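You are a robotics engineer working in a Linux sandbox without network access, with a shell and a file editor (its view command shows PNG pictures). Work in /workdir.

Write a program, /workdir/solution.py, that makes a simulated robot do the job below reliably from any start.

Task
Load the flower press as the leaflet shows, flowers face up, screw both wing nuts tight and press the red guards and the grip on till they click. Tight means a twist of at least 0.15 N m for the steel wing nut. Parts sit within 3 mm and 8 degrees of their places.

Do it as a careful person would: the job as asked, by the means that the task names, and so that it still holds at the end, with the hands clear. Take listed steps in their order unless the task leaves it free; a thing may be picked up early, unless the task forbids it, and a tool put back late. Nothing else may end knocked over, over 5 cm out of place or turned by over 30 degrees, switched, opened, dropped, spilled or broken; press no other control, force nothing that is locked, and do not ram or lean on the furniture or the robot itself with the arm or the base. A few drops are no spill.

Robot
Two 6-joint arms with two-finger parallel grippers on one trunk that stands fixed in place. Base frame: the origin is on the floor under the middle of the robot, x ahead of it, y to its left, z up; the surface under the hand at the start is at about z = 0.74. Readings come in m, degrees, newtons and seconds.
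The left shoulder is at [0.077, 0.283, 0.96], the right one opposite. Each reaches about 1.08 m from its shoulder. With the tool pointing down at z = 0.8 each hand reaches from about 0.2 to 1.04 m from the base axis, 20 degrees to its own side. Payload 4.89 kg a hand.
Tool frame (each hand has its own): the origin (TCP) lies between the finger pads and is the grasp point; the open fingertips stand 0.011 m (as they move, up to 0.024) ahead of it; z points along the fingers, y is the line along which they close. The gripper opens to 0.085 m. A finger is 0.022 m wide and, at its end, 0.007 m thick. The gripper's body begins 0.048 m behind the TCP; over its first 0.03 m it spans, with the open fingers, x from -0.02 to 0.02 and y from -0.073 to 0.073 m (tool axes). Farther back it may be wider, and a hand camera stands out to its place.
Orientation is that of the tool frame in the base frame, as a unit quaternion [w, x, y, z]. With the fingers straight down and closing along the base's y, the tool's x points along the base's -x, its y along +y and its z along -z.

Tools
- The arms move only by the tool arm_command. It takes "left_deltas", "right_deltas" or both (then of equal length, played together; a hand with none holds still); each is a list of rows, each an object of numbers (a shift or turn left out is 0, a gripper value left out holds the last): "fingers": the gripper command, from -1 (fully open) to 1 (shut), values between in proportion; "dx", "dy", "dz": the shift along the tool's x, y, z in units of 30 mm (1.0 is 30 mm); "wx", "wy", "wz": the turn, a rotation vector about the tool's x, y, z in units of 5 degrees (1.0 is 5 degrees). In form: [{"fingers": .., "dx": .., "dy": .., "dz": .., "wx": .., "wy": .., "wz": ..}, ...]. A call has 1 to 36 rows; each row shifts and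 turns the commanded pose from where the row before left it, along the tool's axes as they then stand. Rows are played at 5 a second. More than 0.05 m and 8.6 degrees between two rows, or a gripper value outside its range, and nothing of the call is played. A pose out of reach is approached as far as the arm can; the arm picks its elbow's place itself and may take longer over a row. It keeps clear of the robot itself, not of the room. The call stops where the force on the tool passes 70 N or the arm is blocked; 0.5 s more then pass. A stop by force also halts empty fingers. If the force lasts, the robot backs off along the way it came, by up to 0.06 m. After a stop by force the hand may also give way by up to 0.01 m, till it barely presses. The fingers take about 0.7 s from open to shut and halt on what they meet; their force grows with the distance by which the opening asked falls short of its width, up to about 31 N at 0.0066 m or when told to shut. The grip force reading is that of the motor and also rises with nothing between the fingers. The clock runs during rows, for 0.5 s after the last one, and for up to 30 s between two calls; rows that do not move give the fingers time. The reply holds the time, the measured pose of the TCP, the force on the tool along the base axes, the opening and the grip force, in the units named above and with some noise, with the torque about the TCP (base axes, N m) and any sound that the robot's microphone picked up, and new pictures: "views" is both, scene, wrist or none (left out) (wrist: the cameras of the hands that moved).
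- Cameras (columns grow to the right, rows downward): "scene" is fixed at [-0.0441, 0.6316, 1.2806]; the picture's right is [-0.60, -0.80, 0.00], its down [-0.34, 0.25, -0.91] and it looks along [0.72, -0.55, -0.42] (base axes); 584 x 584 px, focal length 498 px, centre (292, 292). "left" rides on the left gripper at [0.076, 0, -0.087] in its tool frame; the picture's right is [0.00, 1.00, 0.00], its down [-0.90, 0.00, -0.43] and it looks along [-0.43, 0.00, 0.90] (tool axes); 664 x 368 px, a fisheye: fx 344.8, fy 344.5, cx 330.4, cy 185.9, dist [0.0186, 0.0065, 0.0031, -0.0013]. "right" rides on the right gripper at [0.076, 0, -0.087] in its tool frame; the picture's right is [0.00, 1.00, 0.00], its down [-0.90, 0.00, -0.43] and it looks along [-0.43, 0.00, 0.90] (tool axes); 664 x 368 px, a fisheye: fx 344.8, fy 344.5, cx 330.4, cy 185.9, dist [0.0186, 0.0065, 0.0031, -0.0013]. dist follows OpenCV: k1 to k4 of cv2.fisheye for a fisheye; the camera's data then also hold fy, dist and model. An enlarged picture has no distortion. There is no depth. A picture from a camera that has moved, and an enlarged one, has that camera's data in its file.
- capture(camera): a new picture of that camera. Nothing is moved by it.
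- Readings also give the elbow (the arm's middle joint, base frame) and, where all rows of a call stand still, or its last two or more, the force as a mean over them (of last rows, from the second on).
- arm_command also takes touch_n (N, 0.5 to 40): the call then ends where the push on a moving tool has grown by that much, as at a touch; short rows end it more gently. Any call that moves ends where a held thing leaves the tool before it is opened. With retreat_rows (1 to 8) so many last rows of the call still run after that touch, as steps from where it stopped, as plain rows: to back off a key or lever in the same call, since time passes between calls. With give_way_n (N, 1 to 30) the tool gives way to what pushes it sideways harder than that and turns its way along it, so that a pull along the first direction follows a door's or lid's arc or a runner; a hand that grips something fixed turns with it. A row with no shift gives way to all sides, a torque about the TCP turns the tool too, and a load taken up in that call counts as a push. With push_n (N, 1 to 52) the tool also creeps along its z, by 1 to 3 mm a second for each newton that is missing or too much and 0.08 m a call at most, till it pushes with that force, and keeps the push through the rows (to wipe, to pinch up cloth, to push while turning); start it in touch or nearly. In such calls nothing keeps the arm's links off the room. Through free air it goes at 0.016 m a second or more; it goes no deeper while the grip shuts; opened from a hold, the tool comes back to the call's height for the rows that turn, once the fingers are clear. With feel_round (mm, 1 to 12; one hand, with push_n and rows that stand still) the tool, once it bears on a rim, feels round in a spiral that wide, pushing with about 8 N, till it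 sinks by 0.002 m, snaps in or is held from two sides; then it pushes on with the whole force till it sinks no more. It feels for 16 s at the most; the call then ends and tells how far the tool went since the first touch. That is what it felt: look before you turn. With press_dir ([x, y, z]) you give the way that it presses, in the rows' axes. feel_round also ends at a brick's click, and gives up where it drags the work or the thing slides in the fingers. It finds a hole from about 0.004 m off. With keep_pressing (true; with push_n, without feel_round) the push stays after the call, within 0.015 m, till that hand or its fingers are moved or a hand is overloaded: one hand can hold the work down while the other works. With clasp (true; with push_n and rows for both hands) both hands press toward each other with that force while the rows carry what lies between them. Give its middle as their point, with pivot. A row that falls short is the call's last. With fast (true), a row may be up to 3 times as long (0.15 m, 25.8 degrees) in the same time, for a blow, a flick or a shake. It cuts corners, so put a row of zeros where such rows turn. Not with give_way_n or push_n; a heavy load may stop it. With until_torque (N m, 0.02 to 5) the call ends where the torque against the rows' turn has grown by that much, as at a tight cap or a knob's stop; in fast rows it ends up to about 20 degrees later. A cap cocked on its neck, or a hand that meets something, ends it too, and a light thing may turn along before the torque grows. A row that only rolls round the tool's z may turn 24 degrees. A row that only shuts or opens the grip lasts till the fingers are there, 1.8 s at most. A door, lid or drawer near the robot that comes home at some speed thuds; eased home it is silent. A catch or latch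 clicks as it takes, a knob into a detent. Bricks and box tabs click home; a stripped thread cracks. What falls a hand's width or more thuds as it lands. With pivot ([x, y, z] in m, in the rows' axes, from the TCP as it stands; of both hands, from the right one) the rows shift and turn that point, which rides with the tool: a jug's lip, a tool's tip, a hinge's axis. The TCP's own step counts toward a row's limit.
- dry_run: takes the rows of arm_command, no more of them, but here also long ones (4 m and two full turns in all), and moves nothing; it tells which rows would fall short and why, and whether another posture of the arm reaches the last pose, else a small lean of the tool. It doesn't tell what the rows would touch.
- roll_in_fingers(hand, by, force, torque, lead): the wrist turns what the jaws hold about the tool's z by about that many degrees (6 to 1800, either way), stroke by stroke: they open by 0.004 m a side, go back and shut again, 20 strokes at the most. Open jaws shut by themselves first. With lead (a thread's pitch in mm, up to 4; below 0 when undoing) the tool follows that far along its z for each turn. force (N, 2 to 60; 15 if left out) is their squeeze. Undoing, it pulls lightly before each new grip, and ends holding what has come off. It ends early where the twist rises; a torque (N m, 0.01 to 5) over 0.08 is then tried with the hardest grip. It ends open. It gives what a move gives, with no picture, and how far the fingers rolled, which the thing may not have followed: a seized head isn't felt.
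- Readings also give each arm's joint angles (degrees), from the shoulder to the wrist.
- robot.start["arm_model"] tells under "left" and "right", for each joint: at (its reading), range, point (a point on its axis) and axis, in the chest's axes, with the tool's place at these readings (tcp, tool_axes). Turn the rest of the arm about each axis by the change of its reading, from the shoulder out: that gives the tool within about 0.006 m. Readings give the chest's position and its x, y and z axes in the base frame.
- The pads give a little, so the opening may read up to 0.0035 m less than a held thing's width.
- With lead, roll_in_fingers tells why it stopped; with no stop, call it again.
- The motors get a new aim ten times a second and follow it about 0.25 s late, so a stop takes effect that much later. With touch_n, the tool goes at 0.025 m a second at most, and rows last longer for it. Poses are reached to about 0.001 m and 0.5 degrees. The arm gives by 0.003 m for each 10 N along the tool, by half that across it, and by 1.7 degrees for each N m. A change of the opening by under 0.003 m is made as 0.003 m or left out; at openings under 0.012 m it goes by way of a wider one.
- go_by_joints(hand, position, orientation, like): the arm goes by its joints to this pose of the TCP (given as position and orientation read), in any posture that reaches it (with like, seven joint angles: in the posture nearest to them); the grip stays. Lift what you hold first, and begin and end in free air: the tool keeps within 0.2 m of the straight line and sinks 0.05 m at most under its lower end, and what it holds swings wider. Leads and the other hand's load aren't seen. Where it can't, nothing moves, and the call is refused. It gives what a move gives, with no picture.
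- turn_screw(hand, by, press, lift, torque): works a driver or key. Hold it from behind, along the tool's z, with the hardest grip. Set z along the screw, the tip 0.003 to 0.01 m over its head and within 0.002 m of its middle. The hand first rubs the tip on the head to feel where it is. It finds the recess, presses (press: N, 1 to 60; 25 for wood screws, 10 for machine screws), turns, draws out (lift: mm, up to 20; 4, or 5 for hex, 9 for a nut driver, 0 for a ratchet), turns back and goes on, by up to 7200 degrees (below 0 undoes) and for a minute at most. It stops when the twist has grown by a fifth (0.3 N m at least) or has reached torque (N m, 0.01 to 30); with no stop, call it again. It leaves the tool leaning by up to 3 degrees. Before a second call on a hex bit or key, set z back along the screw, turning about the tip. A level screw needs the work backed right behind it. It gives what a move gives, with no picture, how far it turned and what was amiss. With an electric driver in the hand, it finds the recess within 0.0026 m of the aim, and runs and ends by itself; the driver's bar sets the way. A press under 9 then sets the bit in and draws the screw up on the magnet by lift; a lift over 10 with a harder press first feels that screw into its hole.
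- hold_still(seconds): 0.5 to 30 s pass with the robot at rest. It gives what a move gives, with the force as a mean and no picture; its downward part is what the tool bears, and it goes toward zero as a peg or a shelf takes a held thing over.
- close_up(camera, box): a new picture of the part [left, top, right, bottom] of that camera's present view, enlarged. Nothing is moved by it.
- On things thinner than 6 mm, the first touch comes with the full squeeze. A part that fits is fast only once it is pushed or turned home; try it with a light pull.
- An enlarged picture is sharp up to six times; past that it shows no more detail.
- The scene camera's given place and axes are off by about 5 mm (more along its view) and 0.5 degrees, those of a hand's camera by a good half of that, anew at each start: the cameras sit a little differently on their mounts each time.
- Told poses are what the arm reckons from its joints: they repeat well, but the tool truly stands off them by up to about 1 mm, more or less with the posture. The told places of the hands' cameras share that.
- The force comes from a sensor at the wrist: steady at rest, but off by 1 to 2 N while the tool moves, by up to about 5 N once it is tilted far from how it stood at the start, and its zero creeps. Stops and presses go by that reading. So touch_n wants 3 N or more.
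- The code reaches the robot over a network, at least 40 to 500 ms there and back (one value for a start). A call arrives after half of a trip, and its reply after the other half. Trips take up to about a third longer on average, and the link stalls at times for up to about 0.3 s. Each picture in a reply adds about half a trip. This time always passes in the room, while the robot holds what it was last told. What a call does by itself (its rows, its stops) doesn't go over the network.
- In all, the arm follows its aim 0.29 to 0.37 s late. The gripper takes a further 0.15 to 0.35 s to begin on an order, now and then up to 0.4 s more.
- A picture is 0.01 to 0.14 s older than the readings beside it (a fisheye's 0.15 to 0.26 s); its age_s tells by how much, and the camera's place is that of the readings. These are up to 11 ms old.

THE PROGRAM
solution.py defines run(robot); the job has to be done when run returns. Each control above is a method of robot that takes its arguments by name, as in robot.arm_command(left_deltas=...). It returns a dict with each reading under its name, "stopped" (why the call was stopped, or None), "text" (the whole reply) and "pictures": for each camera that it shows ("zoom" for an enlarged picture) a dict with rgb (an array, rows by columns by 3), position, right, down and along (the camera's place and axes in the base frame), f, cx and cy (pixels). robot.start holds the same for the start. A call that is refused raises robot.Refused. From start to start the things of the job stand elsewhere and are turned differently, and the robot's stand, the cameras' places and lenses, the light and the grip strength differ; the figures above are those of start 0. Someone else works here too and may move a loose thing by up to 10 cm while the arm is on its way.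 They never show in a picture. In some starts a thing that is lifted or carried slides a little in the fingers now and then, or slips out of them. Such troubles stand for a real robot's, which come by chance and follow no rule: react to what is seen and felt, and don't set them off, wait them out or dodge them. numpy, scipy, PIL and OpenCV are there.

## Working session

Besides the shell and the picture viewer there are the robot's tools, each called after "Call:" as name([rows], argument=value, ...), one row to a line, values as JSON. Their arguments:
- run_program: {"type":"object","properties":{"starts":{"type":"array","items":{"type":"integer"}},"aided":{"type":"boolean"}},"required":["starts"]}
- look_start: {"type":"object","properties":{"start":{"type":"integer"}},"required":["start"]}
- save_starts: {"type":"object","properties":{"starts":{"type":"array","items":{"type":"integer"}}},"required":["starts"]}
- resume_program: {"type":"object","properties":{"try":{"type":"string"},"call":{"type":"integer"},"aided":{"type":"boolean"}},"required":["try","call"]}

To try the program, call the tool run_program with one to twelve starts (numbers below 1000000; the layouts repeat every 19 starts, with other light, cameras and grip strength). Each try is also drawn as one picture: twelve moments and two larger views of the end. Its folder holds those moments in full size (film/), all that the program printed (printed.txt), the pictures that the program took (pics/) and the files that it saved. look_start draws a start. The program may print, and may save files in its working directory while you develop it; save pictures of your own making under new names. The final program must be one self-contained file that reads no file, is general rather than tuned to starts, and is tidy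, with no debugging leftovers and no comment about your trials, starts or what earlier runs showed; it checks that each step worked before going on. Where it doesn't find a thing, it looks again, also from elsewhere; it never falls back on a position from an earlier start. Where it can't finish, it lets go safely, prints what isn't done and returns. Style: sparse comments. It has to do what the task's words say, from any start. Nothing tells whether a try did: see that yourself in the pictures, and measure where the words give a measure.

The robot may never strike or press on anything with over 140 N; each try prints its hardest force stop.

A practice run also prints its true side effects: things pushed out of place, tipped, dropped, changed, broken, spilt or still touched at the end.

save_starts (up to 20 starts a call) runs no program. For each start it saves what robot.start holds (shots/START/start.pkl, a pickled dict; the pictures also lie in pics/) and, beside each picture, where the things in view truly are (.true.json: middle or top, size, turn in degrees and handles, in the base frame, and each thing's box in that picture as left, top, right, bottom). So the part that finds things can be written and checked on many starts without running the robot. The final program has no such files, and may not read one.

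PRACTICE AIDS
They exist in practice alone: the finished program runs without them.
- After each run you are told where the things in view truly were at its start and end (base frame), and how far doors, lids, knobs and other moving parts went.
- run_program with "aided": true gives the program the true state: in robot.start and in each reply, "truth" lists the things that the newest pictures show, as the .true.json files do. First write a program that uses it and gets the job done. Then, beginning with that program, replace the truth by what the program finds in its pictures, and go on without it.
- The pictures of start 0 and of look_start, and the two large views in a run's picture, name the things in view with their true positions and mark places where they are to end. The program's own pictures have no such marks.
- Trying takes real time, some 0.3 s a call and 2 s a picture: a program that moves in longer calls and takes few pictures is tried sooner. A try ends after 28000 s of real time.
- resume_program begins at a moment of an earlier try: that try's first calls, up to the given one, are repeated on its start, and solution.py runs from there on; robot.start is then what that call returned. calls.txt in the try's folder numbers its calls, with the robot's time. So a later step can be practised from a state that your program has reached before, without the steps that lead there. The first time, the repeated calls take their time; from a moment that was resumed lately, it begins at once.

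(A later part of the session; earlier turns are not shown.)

```bash
cd /workdir; cat src/h_job.py
```

```text
# ---------------------------------------------------------------- the job

Step = namedtuple('Step', 'name x z')
PLATES = ('divider', 'pink', 'divider', 'yellow', 'divider', 'blue', 'divider', 'purple', 'divider', 'top')
STEPS = [Step(name, 0, BASE_TOP + i * SHEET) for i, name in enumerate(PLATES)]
STEPS += [Step(name, x, z) for name, z in (('washer', STACK_TOP), ('nut', 76), ('guard', 94.5)) for x in (-STUD_X, STUD_X)]
STEPS += [Step('grip', 0, STACK_TOP - 6)]
HOME = {'nut': STACK_TOP + 5, 'guard': 92, 'grip': STACK_TOP - 10}
OPEN, FORK, FORK_OPEN, TIGHT = 0.085, 0.018, 0.046, 0.38
LEVEL = np.eye(3)

SURVEY = [(0.57, 0.42, 15), (0.69, 0.47, 12), (0.76, 0.42, -6), (0.69, 0.27, 12), (0.76, 0.12, -6), (0.69, 0.07, 12), (0.57, 0.12, 15)]
ROUNDABOUT = [(0.25, 0, 22), (0.22, -75, 0), (0.28, -130, -5), (0.25, -30, -22), (0.2, 0, 0), (0.25, 40, -20),
              (0.28, 120, -5), (0.22, 75, 18)]


def kind_of(name):
    return name if name in SHAPES else 'sheet'


class Job:
    def __init__(self, robot):
        self.arms = [Arm(robot, 'left'), Arm(robot, 'right')]
        self.ground, self.press = Ground(), None
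        self.things, self.parts, self.failed = [], [], []
        self.todo = list(STEPS)
        self.taken = self.lost = self.offered = None

    # ------------------------------------------------------------ moving about

    def known(self):
        return self.things + [self.press] * bool(self.press)

    def space(self, but=None, more=()):
        clouds = [thing.cloud() for thing in self.known() if thing is not but]
        return Space([*clouds, self.ground.walls, *more], *map(self.ground.points, (Ground.RAIL, Ground.LUMP)), self.failed)

    def travel(self, arm, goal, opening=None, beside=False):
        """Moves a hand through free air; the other one goes to rest first, unless it is to stay beside it."""
        other = self.arms[arm is self.arms[0]]
        if not beside:
            self.rest(other)
        space = self.space(arm.load and self.taken[0], [other.cloud()])
        if opening is not None and abs(opening - arm.opening) < 0.003:
            opening = None
        for _ in range(2):
            up, across, down = space.route(arm, goal, max(arm.opening, opening or 0))
            if (arm.follow(up + across + down, still=0) if opening is None else
                    arm.follow(up, still=0) or arm.follow(across + down, opening, max(0, 7 - len(across + down)))):
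                raise Trouble(f'the {arm.name} hand was stopped on its way')
            if np.linalg.norm(arm.pose.p - goal.p) < 0.004 and np.trace(goal.R.T @ arm.pose.R) > 2.997:
                return
            arm.aim = arm.pose
        raise Trouble(f'the {arm.name} hand does not come to its place')

    def rest(self, arm):
        if np.linalg.norm(arm.aim.p - arm.rest.p) > 0.01:
            self.travel(arm, arm.rest, beside=True)

    # ------------------------------------------------------------ looking

    def survey(self, arm, shift=(0, 0, 0), yaw=0):
        views = []
        for x, y, tilt in SURVEY:
            R = downward(yaw * arm.side, tilt)
            eye = (np.array([x, y, 1.1]) + shift) * [1, arm.side, 1]
            self.travel(arm, arm.drawn_in(Pose(eye - R @ CAMERA_MOUNT.p, R)), OPEN)
            views.append(arm.look())
        return views

    def views_of(self, point, distance, count=2, width=1.0, but=None):
        """Pictures of the point from sides that differ and from which nothing hides it."""
        space, others = self.space(), self.space(but).points
        others = others[(others[:, 2] > point[2] + 0.008) & (np.linalg.norm(others - point, axis=1) > 0.03)] - point
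        options = []
        for arm, yaw, tilt, more in itertools.product(self.arms, range(-90, 91, 30), (-6, -22, -38), (0, 0.04, 0.1)):
            pose = vantage(point, distance + more, heading(point - arm.shoulder) + yaw, tilt)
            cost = arm.strain(pose) + 12 * more - tilt / 40 - 2 * arm.side * point[1] + 0.3 * (arm.aim.p[0] < 0.51)
            if cost < np.inf:
                ray = unit(pose(CAMERA_MOUNT.p) - point)
                hidden = np.linalg.norm(np.cross(others, ray), axis=1).min(initial=1) < 0.015
                options.append((cost + 2 * hidden, arm, pose, ray))
        views, rays = [], []
        while options and len(views) < count:
            options.sort(key=lambda o: -o[0] - sum(2 * max(0, 1 - angle(o[3], ray) / 40) + 5 * (o[1] is not arm) for ray in rays))
            _, chosen, pose, ray = options.pop()
            if space.free(chosen, pose, OPEN, 10):
                arm = chosen
                self.travel(arm, pose, OPEN)
                views.append(arm.look(point, width))
                rays.append(ray)
        return views

    def inspect(self, thing):
        size = thing.shape.size.max()
        views = self.views_of(thing.middle, 0.15 + size / 2, width=size + 0.09, but=thing)
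        return bool(views) and examine(thing, views) and thing.name != 'blank'

    def confirm(self, thing):
        """Looks at a known thing from close by, and forgets it if it is not there."""
        middle = thing.middle
        if not self.inspect(thing):
            self.things.remove(thing)
            self.lost = middle
        return thing in self.things

    def missing(self):
        return Counter(step.name for step in self.todo) - Counter(thing.name for thing in self.things)

    def adopt(self, candidates, close_by):
        """Adds the best of the candidates to the known things, as far as such things are missing."""
        for thing in sorted(candidates, key=lambda thing: -thing.quality):
            present = self.known() + [part.at(self.press.pose * part.pose) for part in self.parts]
            new = lambda: self.missing()[thing.name] and not any(coincide(thing, other) for other in present)
            if new() and (not close_by or self.inspect(thing) and new()):
                self.things.append(thing)

    def search(self, views, levels, close_by=True, whole=False):
        kinds = {kind_of(name) for name in self.missing()}
        self.adopt(find_boards(kinds & set(BOARDS), views, [TABLE + level * MM for level in levels]), close_by)
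        if kinds - set(BOARDS):
            spots = lumps(views, level_grid((0.75, 0), 0.68, TABLE + 0.009, 0.002), self.known())
            spots = [spot for spot in spots if lookup(self.ground.table, self.ground.cells(spot))][:40]
            spots += list(self.press.pose(box(range(-45, 46, 15), (-10, 10), (STACK_TOP + 7,)))) * (len(self.parts) >= len(PLATES))
            self.adopt(find_small(sorted(kinds - set(BOARDS)), views, spots), close_by)
        self.ground.update(views, self.known(), whole)

    def calibrate(self, arm, views):
        """Finds how the hand's camera sits, from pictures taken round some sheets."""
        for attempt in range(3):
            sheets = [thing for thing in find_boards(['sheet'], views, [TABLE + 0.014]) if thing.name != 'blank']
            if sheets:
                middle = min(sheets, key=lambda t: apart(t.middle, (0.68, 0.3 * arm.side)) + angle(t.pose.R[:, 2], Z) / 100).middle
                for distance, yaw, tilt in ROUNDABOUT:
                    pose = vantage(middle, distance, yaw, tilt)
                    if arm.strain(pose) < np.inf and self.space().free(arm, pose, OPEN, 12):
                        self.travel(arm, pose, OPEN)
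                        views = views + [arm.look()]
                if calibrate(sorted(sheets, key=lambda t: apart(t.middle, middle))[:3], views) > 0.5:
                    return
            arm.camera_error[:] = 0
            views = self.survey(arm, (-0.02 * attempt, 0.03, 0))
        raise Trouble(f'the {arm.name} camera could not be calibrated')

    def look_around(self):
        """Calibrates both cameras and finds the press and its parts."""
        views = []
        for arm in self.arms:
            own = self.survey(arm)
            self.things = find_boards(['base'], own, [TABLE + 0.014])
            self.calibrate(arm, own)
            views += own
        self.things = []
        for attempt in range(3):
            bases = find_boards(['base'], views, [TABLE + 0.014])
            if bases:
                self.press = bases[0]
                self.adopt(find_boards(['sheet', 'top'], views, [TABLE + 0.014]), False)
                self.ground.update(views, self.known(), True)
                self.search(views, (), False, True)
                return
            views = self.survey_anew(attempt)
        raise Trouble('the base of the press was not found')

    def survey_anew(self, attempt):
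        shift, yaw = (((0.03, 0.05, -0.03), -15), ((-0.04, -0.05, -0.05), 20), ((0, 0.1, 0), 0))[attempt % 3]
        return [view for arm in self.arms for view in self.survey(arm, shift, yaw)]

    def look_for_lost(self):
        """Looks round the place where a thing went missing, then over the whole table."""
        point, self.lost = np.array([*self.lost[:2], TABLE + 0.02]), None
        wanted = sum(self.missing().values())
        views = self.views_of(point, 0.33, 4, but=self.press)
        self.search(views, (14, 50, 95) if apart(point, self.press.middle) < 0.2 else (14,))
        if sum(self.missing().values()) >= wanted:
            self.search(self.survey_anew(0), (14,))

    def choose(self, things, step):
        """The one that was last handled, else the one that is easiest to bring to the step's seat."""
        def effort(thing):
            move = self.plan(thing, self.seats(step)) if len(things) > 1 else None
            return (move.cost if move else 20) + 3 * apart(thing.middle, self.press.middle)

        return self.taken[0] if self.taken and self.taken[0] in things else min(things, key=effort)

    def fetch(self, step):
        """A thing for this step whose pose has just been taken from close by."""
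        name = step.name
        for attempt in range(6):
            if self.lost is not None:
                self.look_for_lost()
            named = [thing for thing in self.things if thing.name == name]
            if not named:
                self.search(self.survey_anew(attempt + 1), (14, 50))
                continue
            thing = self.choose(named, step)
            if self.confirm(thing) and thing.name == name:
                return thing
        raise GiveUp(f'no {name} can be found')

    def fit_press(self, views):
        pose, quality = fit(self.press.shape, self.press.pose, views, (3, 3, 1, 0.05, 0.05, 3))
        if quality > 0.45:
            self.press.pose = Pose(pose.p, turn(Z, heading(pose.R[:, 0])))
        return quality > 0.45

    def see_press(self, views=None):
        """Takes the press's pose anew, and looks further afield if it has been moved."""
        centre = lambda: self.press.pose(Z * 0.045)
        views = views or self.views_of(centre(), 0.24, but=self.press)
        for attempt in range(3):
            if self.fit_press(views):
                return
            wide = self.survey_anew(attempt) if attempt else self.views_of(centre(), 0.36, 3, but=self.press)
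            self.press.pose = find_press(self.press, self.parts, wide)
            views = self.views_of(centre(), 0.24, but=self.press)
        raise Trouble('the press cannot be found')

    def see_part(self, step, pose, spread):
        """The step's part in the press's frame if it is seen about at this pose there, else None."""
        part = Thing(kind_of(step.name), pose)
        others = [other for other in self.parts if other.step != step]
        self.press.shape = press_shape(others + [part])
        try:
            views = self.views_of(self.press.pose(part.middle * [0.6, 1, 1]), 0.23, but=self.press)
            self.see_press(views)
        finally:
            self.press.shape = press_shape(self.parts)
        shape = part.shape if part.kind != 'grip' else SHAPES['head']
        guesses = [(self.press.pose * pose * Pose(R=turn(Z, yaw)), (1, 1, spread, 2, 1, 1 if part.kind in BOARDS else 15))
                   for yaw in (range(0, 180, 30) if part.kind == 'nut' else (0,))]
        part.pose, part.quality = best_of(shape, guesses, views)
        if part.quality < SURE[part.kind] - 0.05 or not identify(part, views) or part.name != step.name:
            return None
        part.pose, part.step = self.press.pose.inverse() * part.pose, step
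        return part if apart(part.pose.p, pose.p) < 0.003 and angle(part.pose.R[:, 2], Z) < 8 else None

    def note(self, part):
        self.parts = [other for other in self.parts if other.step != part.step] + [part]
        self.press.shape = press_shape(self.parts)

    def see_load(self, arm, width=1.0):
        """Takes the held thing's pose in the hand anew. Returns the picture, with that thing masked."""
        view, (thing, frame) = arm.look(arm.carried.middle, width), (arm.carried, arm.pose.R)
        pose, quality = fit(thing.shape, thing.pose, [view], (2, 0.7, 1.5, 2, 5, 2), frame=frame)
        if quality < 0.7:
            slid, _ = best_of(thing.shape, [(thing.pose, (s, 1, s, 4, 2.5 * s, 3)) for s in (4, 8, 12)], [view], frame=frame)
            pose, quality = max((pose, quality), (slid, agreement(thing.shape, slid, [view]) - 0.05), key=lambda r: r[1])
        if quality < 0.4:
            raise Trouble(f'the {thing.name} is not seen in the hand')
        arm.load.pose = arm.pose.inverse() * pose
        return masked(view, arm.carried)

    # ------------------------------------------------------------ planning

    def seats(self, step):
        kind = kind_of(step.name)
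        flowers = [heading(part.pose.R[:, 0]) for part in self.parts if part.name in FLOWERS]
        yaws = range(0, 360, 180 if kind in BOARDS else 15)
        if step.name in FLOWERS and flowers:
            yaws = [180 * round(flowers[0] / 180)]
        rise = (STUD_TOP + 15 - step.z) * MM if kind != 'grip' else 0.03
        return [Place(0, self.press.pose * Pose(np.array([step.x, 0, step.z]) * MM, turn(Z, yaw)), rise, HOLDS[kind].lean,
                      25 if kind in BOARDS else 3, 180 * (kind == 'nut')) for yaw in yaws]

    def spots(self, thing, near, rests, margin, step=0.015):
        """Places on bare table for the thing in these attitudes, the nearest first."""
        bare, places = self.ground.bareness([t for t in self.known() if t is not thing]), []
        grid = level_grid(near, 0.3, TABLE, step).reshape(-1, 3)
        for cost, R in rests:
            cloud = SHAPES[thing.kind].cloud @ R.T
            centres = grid[lookup(bare, self.ground.cells(grid)) > margin]
            room = lookup(bare, self.ground.cells(centres[:, None] + cloud[::7])).min(1)
            places += [Place(cost + 12 * apart(p, near) + 40 * max(0, 2 * margin - free), Pose(p - Z * cloud[:, 2].min(), R),
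                             0.04, 56, 8 if thing.kind in BOARDS else 5, 0) for p, free in zip(centres, room) if free >= margin]
        return sorted(places, key=lambda place: place.cost)

    def plan(self, thing, places):
        return plan(self.arms, thing, places, self.space(), self.space(thing))

    def onward(self, thing, places, leads_on, tries=6):
        """The best move to one of the places from which the work can go on."""
        for _ in range(tries):
            move = self.plan(thing, places[:400])
            if not move or leads_on(thing.at(move.place.pose)):
                return move
            places = [place for place in places if apart(place.pose.p, move.place.pose.p) > 0.02]

    def detour(self, thing, seats):
        """A move that sets the thing down where, and how, it is easier to bring to its seat."""
        near = (thing.middle + [0.62, seats[0].pose.p[1], 0]) / 2
        margin = 0.008 if thing.kind in BOARDS else 0.012
        seatable = lambda moved: plan(self.arms, moved, seats, self.space(thing, [moved.cloud()]), self.space(thing))
        move = self.onward(thing, self.spots(thing, near, [(0, turn(Z, yaw)) for yaw in YAWS], margin), seatable)
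        if move or thing.kind in BOARDS:
            return move
        places = self.spots(thing, near, [(0, lying(yaw)) for yaw in (-130, -90, -50)], 0.02)
        return self.plan(thing, [place for place in places if apart(place.pose.p, thing.pose.p) > 0.03][:400])

    def workable(self, press, reserve=0.0):
        space = self.space(self.press)
        return handy(self.arms, press, reserve) and all(any(teams(self.arms, press, x, space, reserve)) for x in (-STUD_X, STUD_X))

    def nearer_press(self):
        """A move that brings the press within easy reach."""
        press, yaw = self.press, heading(self.press.pose.R[:, 0])
        places = self.spots(press, press.pose.p, [(abs(d) / 40, turn(Z, yaw + d)) for d in range(-90, 91, 15)], 0.005, 0.01)
        places = list(itertools.islice((p for p in places if handy(self.arms, press.at(p.pose), 0.008)), 400))
        return self.onward(press, places, lambda moved: self.workable(moved, 0.008), 12)

    def clear_round(self, thing):
        """Sets aside one of the things that lie next to this one."""
        points = thing.cloud()[::3]
        gaps = [(cdist(points, other.cloud()).min(), other) for other in self.things if other is not thing]
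        for other in [other for gap, other in sorted(gaps, key=lambda entry: entry[0]) if gap < 0.06]:
            if not self.confirm(other):
                return
            rests = [(0, turn(Z, yaw) @ (other.pose.R if other.kind in HOME else LEVEL)) for yaw in YAWS]
            places = (place for place in self.spots(other, other.middle, rests, 0.008)
                      if cdist(place.pose(other.shape.points[::5]), points).min() > 0.07)
            move = self.plan(other, list(itertools.islice(places, 400)))
            if move:
                return self.shift(other, move)
        raise Trouble(f'there is no way to move the {thing.name}')

    # ------------------------------------------------------------ handling

    def take(self, thing, move):
        arm, hold, grasp = move.arm, HOLDS[thing.kind], move.grasp
        self.travel(arm, thing.pose * grasp.held.inverse() * STANDOFF, (hold.width + SPARE) * MM)
        view = arm.look(thing.middle, thing.shape.size.max() + 0.06)
        pose, quality = fit(thing.shape, thing.pose, [view], (2, 2, 0.5, 1, 1, 2), frame=LEVEL)
        tool = pose * grasp.held.inverse()
        self.failed.append(tool)
        if quality < 0.4 or apart(pose(thing.shape.middle), thing.middle) > 0.004:
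            raise Trouble(f'the {thing.name} is not where it was')
        if arm.feel(tool):
            short = (arm.pose.inverse() * tool).p[2] / MM
            arm.move(arm.aim * Pose(-Z * MM))
            if grasp.depth - short < hold.least:
                arm.move(tool * STANDOFF)
                raise Trouble(f'something is in the way of the fingers at the {thing.name}')
        if abs(arm.grip(0) / MM - hold.width + 0.5) > 3.5:
            arm.grip((hold.width + SPARE) * MM)
            raise Trouble(f'the fingers did not close on the {thing.name}')
        self.failed.pop()
        held = arm.pose.inverse() * pose
        arm.load, arm.clicked = thing.at(Pose(-Y * held(thing.shape.middle)[1]) * held), False
        self.taken = thing, arm.aim
        if thing in self.things:
            self.things.remove(thing)

    def release(self, arm):
        thing = arm.carried
        arm.grip((HOLDS[thing.kind].width + SPARE) * MM)
        return thing

    def set_down(self, arm, goal):
        """Lowers the held thing onto the table at the pose that goal() gives for the hand."""
        self.travel(arm, goal().shifted(Z * 0.03))
        self.see_load(arm)
        if arm.feel(goal().shifted(-Z * 0.002)):
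            arm.move(arm.aim.shifted(Z * 0.5 * MM))
        if arm.pose.p[2] - goal().p[2] > 0.012:
            raise Trouble('something lies on the place that was to be free')
        return self.release(arm)

    def shift(self, thing, move):
        self.take(thing, move)
        self.set_down(move.arm, lambda: move.place.pose * move.arm.load.pose.inverse())
        thing.pose = move.place.pose
        if thing is not self.press:
            self.things.append(thing)

    def put_on(self, step, move):
        """Threads the held part onto its studs, or into its hole, and lets it go there."""
        arm, kind = move.arm, move.arm.load.kind
        seat, entry = self.press.pose.inverse() * move.place.pose, STACK_TOP if kind == 'grip' else STUD_TOP
        goal = lambda z: self.press.pose * seat.shifted(Z * (z - step.z) * MM) * arm.load.pose.inverse()
        height = lambda: self.press.pose.inverse()(arm.carried.pose.p)[2] / MM
        self.offered = seat
        for _ in range(3):
            aside = self.press.pose.R[:, 1] * 0.07 * (kind in BOARDS)
            standoff = min((goal(entry + 22).shifted(s * aside) for s in (-1, 1)), key=lambda pose: apart(pose.p, arm.shoulder))
            self.travel(arm, arm.drawn_in(standoff))
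            if not self.fit_press([self.see_load(arm)]):
                raise Trouble('the press is not where it was')
            arm.move(arm.drawn_in(goal(entry + 8 + 14 * (kind in BOARDS))))
            self.see_load(arm, arm.load.shape.size.max() + 0.04)
            if arm.strain(goal(step.z), -0.008) == np.inf or angle(goal(0).R[:, 2], -Z) > move.place.lean + 10:
                raise Trouble(f'the {step.name} has slid too far in the fingers')
            arm.settle(goal(entry + 3))
            if arm.feel(goal(entry - 9)) and kind not in BOARDS and height() > entry - 3:
                arm.push(8, feel_round=3)
            if height() < entry - 3:
                break
        else:
            raise Trouble(f'the {step.name} does not go on')
        if kind == 'nut':
            arm.feel(goal(step.z - 4), 3)
            arm.push(4, arm.turning(180, goal(0)(arm.load.pose.p), 7.5))
        elif kind not in HOME:
            drop = release_height(arm, move.place._replace(pose=self.press.pose * seat), arm.load.pose,
                                  HOLDS[kind].width, self.space())
            if arm.feel(goal(step.z + (move.drop + 5 if drop is None else drop) + 0.5), 6, 0.006):
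                arm.move(arm.aim.shifted(Z * MM))
        self.release(arm)

    def recover(self):
        """Puts back what a hand still holds, or notes where it has lost it."""
        for arm in self.arms:
            if not arm.load:
                continue
            (thing, tool), width = self.taken, HOLDS[arm.load.kind].width * MM
            if arm.opening > width - 0.006:
                try:
                    self.travel(arm, tool.shifted(Z * 0.03))
                    arm.feel(tool)
                    thing.pose, self.offered = self.release(arm).pose, None
                    self.things += [thing] * (thing is not self.press)
                    continue
                except Trouble:
                    pass
            self.lost = None if thing is self.press else arm.carried.middle
            arm.grip(width + SPARE * MM)

    # ------------------------------------------------------------ the steps

    def bring_press_near(self):
        for _ in range(4):
            if self.workable(self.press):
                return
            self.see_press()
            move = self.nearer_press()
            if move:
                self.shift(self.press, move)
                self.see_press()
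            else:
                self.clear_round(self.press)

    def load(self, step):
        """Does one piece of what is needed to get the step's part in place. Tells whether it is there."""
        if self.offered:
            seat, self.offered = self.offered, None
            part = self.see_part(step, seat, 3)
            if part:
                self.note(part)
                self.lost = self.taken = None
                return True
            self.lost = self.press.pose(seat.p) if self.lost is None else self.lost
        self.bring_press_near()
        thing, seats = self.fetch(step), self.seats(step)
        move = self.plan(thing, seats)
        if move:
            self.take(thing, move)
            self.put_on(step, move)
        elif move := self.detour(thing, seats):
            self.shift(thing, move)
        else:
            self.clear_round(thing)
        return False

    def stroke(self, arm, axis):
        """Half a turn of the nut between the loosely shut fingers. Tells whether it has become tight."""
        zero, end = arm.moment[2], arm.posture(arm.aim)[1] + 180
        arm.grip(FORK)
        for _ in range(25):
            twist, left = arm.moment[2] - zero, wrap(end - arm.posture(arm.aim)[1] - 90) + 90
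            if twist > TIGHT or left < (-8 if twist > 0.1 else 3):
                break
            if twist > 0.1:
                arm.follow(arm.turning(1, axis), still=3)
            else:
                arm.follow(arm.turning(left, axis), until_torque=0.25)
        arm.grip(FORK_OPEN)
        return twist > TIGHT

    def tighten(self, step, attempt):
        nut = self.see_part(step, self.parts[-1].pose, 4) if attempt else self.parts[-1]
        options = list(teams(self.arms, self.press, step.x, self.space(self.press)))
        if not nut or not options:
            self.bring_press_near()
            raise Trouble('the nut cannot be worked on')
        worker, helper, stop = options[min(2 * attempt, len(options) - 1)]
        wings = heading((self.press.pose * nut.pose).R[:, 0])
        forks = [over_press(self.press, step.x, HOME['nut'] + 4.4 + finger_reach(FORK) / MM, downward(wings + d))
                 for d in range(0, 360, 10) if abs(wrap(d, 180)) <= 20]
        fork = min(forks, key=lambda pose: abs(worker.posture(pose)[1] + 90))
        self.travel(helper, stop * STANDOFF, 0.0)
        helper.feel(stop)
        try:
            self.travel(worker, worker.drawn_in(fork.shifted(Z * 0.04)), FORK_OPEN, beside=True)
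            before = self.press.pose([step.x * MM, 0, 0])
            if not self.fit_press([worker.look()]):
                raise Trouble('the press is not where it was')
            fork = fork.shifted(self.press.pose([step.x * MM, 0, 0]) - before)
            if worker.feel(fork.shifted(Z * MM)):
                raise Trouble('the fingers do not come down beside the nut')
            worker.settle(fork)
            for _ in range(20):
                tight = self.stroke(worker, fork.p)
                if tight:
                    break
                worker.move(fork)
        finally:
            worker.grip(FORK_OPEN)
            helper.move(stop * STANDOFF)
            self.rest(worker)
        nut = self.see_part(step, Pose([*nut.pose.p[:2], HOME['nut'] * MM]), 2)
        if nut:
            self.note(nut)
        return bool(nut) and tight

    def press_home(self, step, attempt):
        part = self.see_part(step, self.parts[-1].pose, 3) if attempt else self.parts[-1]
        if not part:
            raise Trouble(f'the {step.name} is not seen on the press')
        if not any(arm.clicked for arm in self.arms):
            space, top = self.space(), (part.pose.p[2] + part.shape.size[2] + finger_reach(0)) / MM
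            poses = [(arm, over_press(self.press, step.x, top, downward(yaw))) for arm in self.arms for yaw in range(-90, 91, 15)]
            arm, tool = min(poses, key=lambda p: p[0].strain(p[1]) + 5 * (space.room(p[0], p[1].shifted(Z * 0.006), 0) < 3))
            self.travel(arm, arm.drawn_in(tool.shifted(Z * 0.025)), 0.0)
            if not arm.feel(tool.shifted(-Z * 0.004)):
                raise Trouble(f'the fingers missed the {step.name}')
            for newtons in (12, 22, 32, 42, 52, 52):
                if not arm.clicked:
                    arm.push(newtons)
            arm.move(tool.shifted(Z * 0.012))
        part = self.see_part(step, Pose([*part.pose.p[:2], HOME[step.name] * MM]), 2)
        if part:
            self.note(part)
        return bool(part) and any(arm.clicked for arm in self.arms)

    def persist(self, action, tries):
        for attempt in range(tries):
            try:
                if action(attempt):
                    return
            except Trouble as trouble:
                print(f'Trying again: {trouble}.')
                self.recover()
        raise GiveUp('it failed too often')

    def do(self):
        self.persist(lambda _: self.look_around() or True, 2)
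        for step in STEPS:
            self.persist(lambda _: self.load(step), 12)
            if step.name in HOME:
                finish = self.tighten if step.name == 'nut' else self.press_home
                self.persist(lambda attempt: finish(step, attempt), 4)
            self.todo.remove(step)

    def withdraw(self):
        self.recover()
        for arm in self.arms:
            self.rest(arm)


def run(robot):
    job = Job(robot)
    try:
        job.do()
    except (GiveUp, robot.Refused) as reason:
        print(f'Stopped: {reason}. Not done: {", ".join(step.name for step in job.todo)}.')
    try:
        job.withdraw()
    except (Trouble, robot.Refused) as reason:
        print(f'The hands could not go to rest: {reason}.')
```

```bash
cd /workdir; cat src/f_arm.py src/g_plan.py
```

```text
# ---------------------------------------------------------------- one arm

SHOULDER = np.array([0.06, 0.42, 0.96])
LONGEST, ROLL_RANGE = 0.805, 163


class Trouble(Exception):
    """A step did not work; the job looks again and goes on from what it sees."""


class GiveUp(Exception):
    """The job cannot be finished."""


def lean_and_yaw(R):
    return R[:, 2], heading(-(swing(-Z, R[:, 2]).T @ R)[:, 0])


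def vantage(point, distance, yaw, tilt):
    """The tool pose from which the camera sees the point just clear of the fingers."""
    R = downward(yaw, tilt)
    return Pose(point - distance * R @ CAMERA_MOUNT.R @ turn(X, 8) @ Z - R @ CAMERA_MOUNT.p, R)


class Arm:
    def __init__(self, robot, name):
        self.robot, self.name = robot, name
        self.side = 1 if name == 'left' else -1
        self.shoulder = SHOULDER * [1, self.side, 1]
        self.rest = Pose([0.5, 0.5 * self.side, 1.0], downward())
        self.lens = robot.start['pictures'][name]
        self.camera_error, self.bias = np.zeros(6), np.zeros(3)
        self.load, self.clicked = None, False
        self.read(robot.start)
        self.aim = self.pose

    def read(self, reply):
        get = lambda key: reply[f'{self.name}_{key}']
        w, x, y, z = get('orientation')
        self.pose = Pose(get('position') + self.bias, Rotation.from_quat([x, y, z, w]).as_matrix())
        self.force, self.moment, self.opening = get('contact_force'), get('moment'), get('grip_width')
        self.clicked |= any(line.startswith('heard') and ('snap' in line or 'click' in line)
                            for line in reply.get('text', '').split('\n'))
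        self.reply = reply

    @property
    def carried(self):
        return self.load.at(self.pose * self.load.pose)

    def wrist(self, pose):
        """The wrist's middle, the way out from the shoulder, and the way of the wrist's first link."""
        z = pose.R[:, 2]
        middle = pose.p - 0.242 * z
        x, y, _ = middle - self.shoulder
        azimuth = np.arctan2(y, x) + self.side * np.arcsin(min(1, 0.134 / np.hypot(x, y)))
        out = np.array([np.cos(azimuth), np.sin(azimuth), 0])
        link = (z @ out) * Z - z[2] * out
        return middle, out, link / np.sqrt(link @ link)

    def posture(self, pose):
        """How far the arm is stretched, the wrist's roll and the arm's heading at this pose."""
        middle, out, link = self.wrist(pose)
        span, (x, y, _) = middle - 0.1 * link - self.shoulder, link @ pose.R
        return np.hypot(span @ out, span[2]), heading((-x, y)), heading(out)

    def joints(self, pose):
        """Middles of balls of 6 cm radius that cover the wrist and the forearm's end."""
        middle, out, link = self.wrist(pose)
        bend = middle - 0.1 * link
        forearm = bend + 0.127 * self.side * np.cross(Z, out)
        return np.array([middle + 0.07 * pose.R[:, 2], middle, bend, (bend + forearm) / 2, forearm,
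                         forearm - 0.1 * out, forearm - 0.2 * out])

    def cloud(self):
        hand = [self.pose(box(*b)) for b in gripper_boxes(self.opening)]
        return np.vstack(hand + [joint + 0.06 * unit(box(*[(-1, 0, 1)] * 3)) for joint in self.joints(self.pose)])

    def strain(self, pose, reserve=0.0):
        """The cost of standing at this pose; infinite where the arm cannot."""
        (stretch, roll, _), across = self.posture(pose), -pose.p[1] * self.side
        if not 0.25 < stretch < LONGEST - reserve or abs(roll) > ROLL_RANGE or across > 0.22:
            return np.inf
        return 10 * max(0, stretch - 0.76) + abs(roll) / 400 + 2 * max(0, across)

    def drawn_in(self, pose):
        stretch, _, azimuth = self.posture(pose)
        return pose.shifted(turn(Z, azimuth) @ X * 1.1 * min(0, LONGEST + 0.005 - stretch))

    def path(self, start, goal, step=0.04, degrees=8):
        """Poses along a straight line, turning the way that the wrist's range allows."""
        ends = []
        for pose in (start, goal):
            lean, yaw = lean_and_yaw(pose.R)
            _, roll, azimuth = self.posture(pose)
            ends.append((lean, azimuth - roll + wrap(yaw - azimuth + roll)))
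        (lean0, yaw0), (lean1, yaw1) = ends
        leaning = angle(lean0, lean1)
        spin = np.hypot(leaning, abs(yaw1 - yaw0) + leaning * angle(lean0, -Z) / 100)
        count = int(np.ceil(max(np.linalg.norm(goal.p - start.p) / step, spin / degrees, 1e-6)))
        return [Pose(start.p + t * (goal.p - start.p),
                     swing(-Z, turn(np.cross(lean0, lean1), t * leaning) @ lean0) @ downward(yaw0 + t * (yaw1 - yaw0)))
                for t in np.arange(1, count + 1) / count]

    def follow(self, poses, opening=None, still=1, **options):
        """Plays the poses as rows. Tells whether the arm stopped early."""
        rows, first, poses = [], self.aim, list(poses)
        poses += poses[-1:] * still
        for a, b in zip([self.aim] + poses, poses):
            d = a.inverse() * b
            values = np.concatenate([d.p / 0.03, np.degrees(Rotation.from_matrix(d.R).as_rotvec()) / 5])
            rows.append(dict(zip(('dx', 'dy', 'dz', 'wx', 'wy', 'wz'), np.round(values, 6).tolist())))
        if opening is not None:
            rows[0]['fingers'] = float(np.clip(1 - 2 * opening / 0.085, -1, 1))
        for i in range(0, len(rows), 36):
            self.read(self.robot.arm_command(**{self.name + '_deltas': rows[i:i + 36]}, **options))
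            if self.reply['stopped']:
                break
        stopped = bool(self.reply['stopped'])
        self.aim = self.pose if stopped or 'push_n' in options else poses[-1]
        if stopped and 'touch_n' in options:
            near = min(poses, key=lambda pose: np.linalg.norm(pose.p - self.pose.p))
            way = unit(poses[-1].p - first.p)
            self.aim = near.shifted(way * (way @ (self.pose.p - near.p)))
        if self.load and ('left the tool' in str(self.reply['stopped']) or self.opening < 0.004):
            raise Trouble(f'the {self.load.name} slipped out')
        return stopped

    def move(self, goal):
        return self.follow(self.path(self.aim, goal))

    def feel(self, goal, newtons=4, slow=0.012):
        """Goes toward the goal, the last part slowly. Tells whether it touched something."""
        way = goal.p - self.aim.p
        near = goal.shifted(-unit(way) * min(slow, np.linalg.norm(way)))
        return self.follow(self.path(self.aim, near, 0.005) + self.path(near, goal, 0.0015), touch_n=newtons)

    def push(self, newtons, poses=None, **options):
        """Presses straight down, at rest or along these poses."""
        down = (self.aim.R.T @ -Z).tolist()
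        return self.follow(poses or [self.aim] * 5, push_n=newtons, press_dir=down, **options)

    def turning(self, degrees, about, step=5):
        """Poses of a clockwise turn about the upright through this point."""
        turns = np.linspace(0, degrees, int(np.ceil(abs(degrees) / step)) + 1)[1:]
        return [Pose(about, turn(-Z, t)) * Pose(-about) * self.aim for t in turns]

    def settle(self, goal):
        """Moves to the goal and corrects what the arm misses it by."""
        for tolerance in (0.45, 0.55, 0.65, 0.75, 0.85, 1.5):
            if self.move(goal):
                break
            spin = np.degrees(Rotation.from_matrix(goal.R.T @ self.pose.R).as_rotvec())
            shift = self.pose.p - goal.p
            shifted = max(np.hypot(*shift[:2]), abs(shift[2]) / 1.5) > tolerance * MM
            turned = max(abs(spin[2]) * 2, np.hypot(*spin[:2])) > tolerance
            if not (shifted or turned):
                return
            self.aim = Pose(self.pose.p if shifted else goal.p, self.pose.R if turned else goal.R)
        raise Trouble(f'the {self.name} hand does not come to its place')

    def grip(self, opening):
        self.load = None
        self.follow([self.aim], opening, still=0)
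        return self.opening

    def look(self, at=None, width=1.0):
        """An enlarged picture about this point, some width metres across."""
        centre, half = np.array([332.0, 184.0]), 184
        camera = self.pose * CAMERA_MOUNT
        if at is not None:
            lens = View(dict(self.lens, position=camera.p, **dict(zip(('right', 'down', 'along'), camera.R.T))), self.camera_error)
            half = int(np.clip(lens.f * width / 2 / np.linalg.norm(at - camera.p), 56, 184))
            centre = np.clip(lens.project(at), half, [664 - half, 368 - half]).round()
        reply = self.robot.close_up(camera=self.name, box=[int(v) for v in (*(centre - half), *(centre + half))])
        picture = reply['pictures']['zoom']
        offset = picture['position'] - camera.p
        self.bias, self.pose, self.aim = self.bias + offset, self.pose.shifted(offset), self.aim.shifted(offset)
        return prepare(View(picture, self.camera_error, self.pose, self.opening))


# ---------------------------------------------------------------- planning (gaps and depths in mm)

Hold = namedtuple('Hold', 'width z deepest least lean')
HOLDS = {'sheet': Hold(45, 2, 7, 0.5, 36), 'top': Hold(48, 6, 6, 0, 36), 'base': Hold(56, 10, 7, 0, 0),
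         'washer': Hold(24, 2.5, 3.3, 0.7, 36), 'nut': Hold(38, 13, 6.5, 3, 4), 'guard': Hold(14, 9, 5, 1, 25),
         'grip': Hold(28, 26, 7, 2, 56)}
LEANS = (0, 10, -10, 20, -20, 35, -35, 45, -45, 55, -55)
SPARE = 10
NOTHING = np.zeros((0, 3))
STANDOFF = Pose(-Z * 0.04)

Grasp = namedtuple('Grasp', 'cost held depth')
Place = namedtuple('Place', 'cost pose rise lean drop spin')
Move = namedtuple('Move', 'cost arm grasp place drop')


def height_of(pose, boxes):
    return (pose.p[2] - TABLE) / MM + (boxes * pose.R[2][:, None]).min(2).sum(1).min()


def bounds(shape):
    return np.array([np.stack([piece.min(0), piece.max(0)], 1) for piece in shape.pieces + shape.screens]) / MM


class Space:
    """Obstacles as points; rails and unknown lumps, which fingers had better avoid; and grasps that have failed."""

    def __init__(self, clouds, rails=NOTHING, lumps=NOTHING, failed=()):
        self.known, self.rails, self.lumps, self.failed = np.vstack(clouds), rails, lumps, failed
        self.points = np.vstack([self.known, lumps])

    def gap(self, pose, boxes, points=None):
        points = self.points if points is None else points
        local = pose.inverse()(points[points[:, 2] > TABLE + (height_of(pose, boxes) - 25) * MM]) / MM
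        local = local[((local > boxes.min((0, 2)) - 25) & (local < boxes.max((0, 2)) + 25)).all(1)]
        outside = np.maximum(np.maximum(boxes[:, None, :, 0] - local, local - boxes[:, None, :, 1]), 0)
        return np.sqrt((outside ** 2).sum(2).min(initial=625))

    def room(self, arm, tool, opening):
        """The gap between the arm and anything else; beyond the fingers 6 mm more are kept."""
        boxes, joints = gripper_boxes(opening), arm.joints(tool)
        near = self.points[self.points[:, 2] > joints[:, 2].min() - 0.09]
        wrist = min(joints[:, 2].min() - TABLE, cdist(joints, near).min(initial=1)) / MM - 60
        body = min(self.gap(tool, boxes[:3]), height_of(tool, boxes[:3]), wrist)
        return min(body - 6, self.gap(tool, boxes[3:], self.known), height_of(tool, boxes[3:]) + 4)

    def free(self, arm, tool, opening, margin):
        if arm.load:
            pose, boxes = tool * arm.load.pose, bounds(arm.load.shape)
            if min(self.gap(pose, boxes), height_of(pose, boxes) - 12) < margin:
                return False
        return self.room(arm, tool, opening) >= margin and height_of(tool, gripper_boxes(opening)) >= margin + 12

    def route(self, arm, goal, opening):
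        """Three legs of poses that go up, across and down, no higher than is needed."""
        start = arm.aim
        for margin in (12, 4):
            for floor in min(start.p[2], goal.p[2]) + np.arange(0, 0.3, 0.02):
                over = [arm.drawn_in(pose.shifted(Z * max(0, floor - pose.p[2]))) for pose in (start, goal)]
                across = [arm.drawn_in(pose) for pose in over[:1] + arm.path(*over, step=0.02)]
                if all(self.free(arm, pose, opening, margin) for pose in across):
                    legs = [arm.path(start, over[0]), map(arm.drawn_in, arm.path(*over, 0.036)), arm.path(over[1], goal)]
                    return [leg + leg[-1:] for leg in map(list, legs)]
        raise Trouble(f'the {arm.name} hand finds no free way')


def closing_axes(thing):
    length, side, axis = thing.pose.R.T
    if thing.kind in BOARDS:
        level = unit(np.cross(Z, length)) * np.sign(axis[2])
        return [side] + [unit(side + level), level] * bool(angle(side, level) > 4)
    if thing.kind == 'nut':
        return [length]
    if abs(axis[2]) > 0.98:
        return [without(turn(Z, yaw) @ X, axis) for yaw in range(0, 180, 15)]
    return [turn(axis, degrees) @ unit(np.cross(axis, Z)) for degrees in (0, -12, 12)]


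def pad_point(depth, down, width):
    """The middle of the line across the pad that lies this far above its lowest corner."""
    x = np.sign(down[0]) * (11 - min(22, depth / max(abs(down[0]), 1e-6)) / 2)
    back = (depth + max(0, depth - 22 * abs(down[0]))) / down[2] / 2
    return np.array([x * MM, 0, finger_reach(width * MM) - back * MM])


def grasps(thing):
    """Ways to take a thing, each with the thing's pose in the tool frame."""
    hold, (length, _, axis), board = HOLDS[thing.kind], thing.pose.R.T, thing.kind in BOARDS
    up = axis if board or thing.kind == 'washer' else Z
    fingers = gripper_boxes((hold.width + SPARE) * MM)[3:]
    for y, flip, lean in itertools.product(closing_axes(thing), (1, -1), LEANS):
        R = axes(y * flip, turn(y, lean) @ without(-up, y))
        down, uneven = R.T @ without(-up, y), hold.width / 2 * abs(y @ up) * board
        for rank, offset in enumerate((10, -10, 30, -30, 50) if board else (0,)):
            contact = thing.pose(Z * hold.z * MM) - length * np.sign(length @ R[:, 0]) * offset * MM
            tool = lambda depth: Pose(contact - R @ pad_point(depth + uneven, down, hold.width), R)
            deepest = hold.deepest - max(0, 1.3 - height_of(tool(hold.deepest), fingers))
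            for depth in {deepest, min(deepest, hold.least + 2)} if deepest >= hold.least else ():
                cost = (abs(lean) + angle(R[:, 2], -Z)) / 50 + 0.15 * rank + 0.1 * uneven + 0.15 * (hold.deepest - depth)
                for shift in (0, -3, 3):
                    yield Grasp(cost + abs(shift) / 6, Pose(Y * shift * MM) * tool(depth).inverse() * thing.pose, depth)


def place_strain(arm, place, held):
    tool = place.pose * held.inverse()
    if angle(tool.R[:, 2], -Z) > place.lean or arm.posture(tool)[1] + place.spin > ROLL_RANGE:
        return np.inf
    return place.cost + arm.strain(tool) + arm.strain(tool.shifted(Z * place.rise)) / 2


def release_height(arm, place, held, width, space):
    """How far above its place the thing has to be let go for the hand to stay clear, or None."""
    def clear(drop):
        tool = place.pose.shifted(Z * drop * MM) * held.inverse()
        return height_of(tool, gripper_boxes(width * MM)) > 0 and all(
            space.room(arm, tool, opening * MM) >= 1 for opening in (width + SPARE, width))

    return next(filter(clear, range(place.drop + 1))) if clear(place.drop) else None


def plan(arms, thing, places, before, after):
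    """The cheapest way to bring the thing to one of the places, or None. The spaces are with and without it."""
    width, best = HOLDS[thing.kind].width, Move(np.inf, None, None, None, None)
    upright = places[0].pose.R[2] if places else Z
    picks = [(grasp.cost + arm.strain(tool) + arm.strain((tool * STANDOFF).shifted(Z * 0.01)) / 2, arm, grasp, tool)
             for grasp in grasps(thing) if places and angle(grasp.held.R @ upright, -Z) <= places[0].lean
             for tool in [thing.pose * grasp.held.inverse()] for arm in arms]
    for cost, arm, grasp, tool in sorted(picks, key=lambda pick: pick[0]):
        if cost + min(place.cost for place in places) >= best.cost:
            break
        room = before.room(arm, tool, (width + SPARE) * MM)
        if room < 1:
            continue
        hand = gripper_boxes((width + SPARE) * MM)
        cost += 0.3 * max(0, 4 - room) + 0.5 * (before.gap(tool, hand, before.rails) < 2) + 2 * (before.gap(tool, hand, before.lumps) < 1)
        cost += 1.5 * sum(apart(tool.p, p.p) < 0.012 and angle(tool.R[:, 2], p.R[:, 2]) < 8 and
                          abs(tool.R[:, 1] @ p.R[:, 1]) > 0.93 for p in before.failed)
        held = Pose(-Y * grasp.held(thing.shape.middle)[1]) * grasp.held
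        options = [(cost + place_strain(arm, place, held), place) for place in places if cost + place.cost < best.cost]
        for total, place in sorted(options, key=lambda option: option[0])[:60]:
            drop = release_height(arm, place, held, width, after) if total < best.cost else None
            if drop is not None and total + 0.06 * drop < best.cost:
                best = Move(total + 0.06 * drop, arm, grasp, place, drop)
    return best if best.arm else None


def over_press(press, x, height, R=downward()):
    return Pose(press.pose([x * MM, 0, height * MM]), R)


@cache
def stop_poses(end):
    """Costs and poses of shut fingers beside this end of the stack, on the side to which tightening turns it."""
    found, gap = [], Space([skin(slab(157, 48.5, STACK_TOP, 2)) + Z, SHAPES['base'].cloud + Z]).gap
    for lean, bearing, roll in itertools.product((25, 35, 45), range(-25, 126, 25), range(0, 360, 45)):
        z = turn(Z, -bearing) @ turn(Y, lean * end) @ -Z
        tool = Pose(np.array([65 * end, -30 * end, 42]) * MM - z * finger_reach(0), axes(without(Y, z), z) @ turn(Z, roll))
        while gap(tool.shifted(Z), gripper_boxes(0)) < 1.5:
            tool = tool.shifted(-Y * end * MM)
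        slack = abs(tool(Z * finger_reach(0))[1]) / MM - 33
        found.append(((abs(lean - 35) + abs(bearing - 50) / 2) / 40 + slack / 6, tool))
    return found


def teams(arms, press, x, space, reserve=0.0):
    """Ways to tighten the nut at x, best first: the turning arm, the other arm and its pose as a stop."""
    found, low, high = [], over_press(press, x, 95), over_press(press, x, 140)
    rings = [(56, z) for z in range(70, 340, 10)] + [(100, z) for z in range(163, 215, 10)]
    swept = Space([lathe(*rings) + press.pose([x * MM, 0, 0])])
    for (cost, stop), (worker, helper) in itertools.product(stop_poses(-np.sign(x)), (arms, arms[::-1])):
        stop = press.pose * stop
        cost += worker.strain(high, reserve) + helper.strain(stop, reserve) + helper.strain(stop * STANDOFF, reserve)
        if cost < np.inf:
            gap = min(cdist(helper.joints(stop), worker.joints(low)).min() / MM - 120, 2 * swept.room(helper, stop, 0) + 20)
            found += [(cost + max(0, 60 - gap) / 15, worker, helper, stop)] * bool(gap > 30)
    return (team[1:] for team in sorted(found, key=lambda team: team[0]) if space.room(team[2], team[3], 0) >= 1)


def handy(arms, press, reserve=0.0):
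    """Whether both hands reach the press's middle, and one of them each stud from straight above."""
    reaches = lambda arm, *where: arm.strain(over_press(press, *where), reserve) < np.inf
    leaning = [turn(press.pose.R[:, 1], lean) @ downward() for lean in (0, 20, -20)]
    return (all(any(reaches(arm, x, 152) for arm in arms) for x in (-STUD_X, 0, STUD_X)) and
            all(any(reaches(arm, 0, 135, R) for R in leaning) for arm in arms))
```

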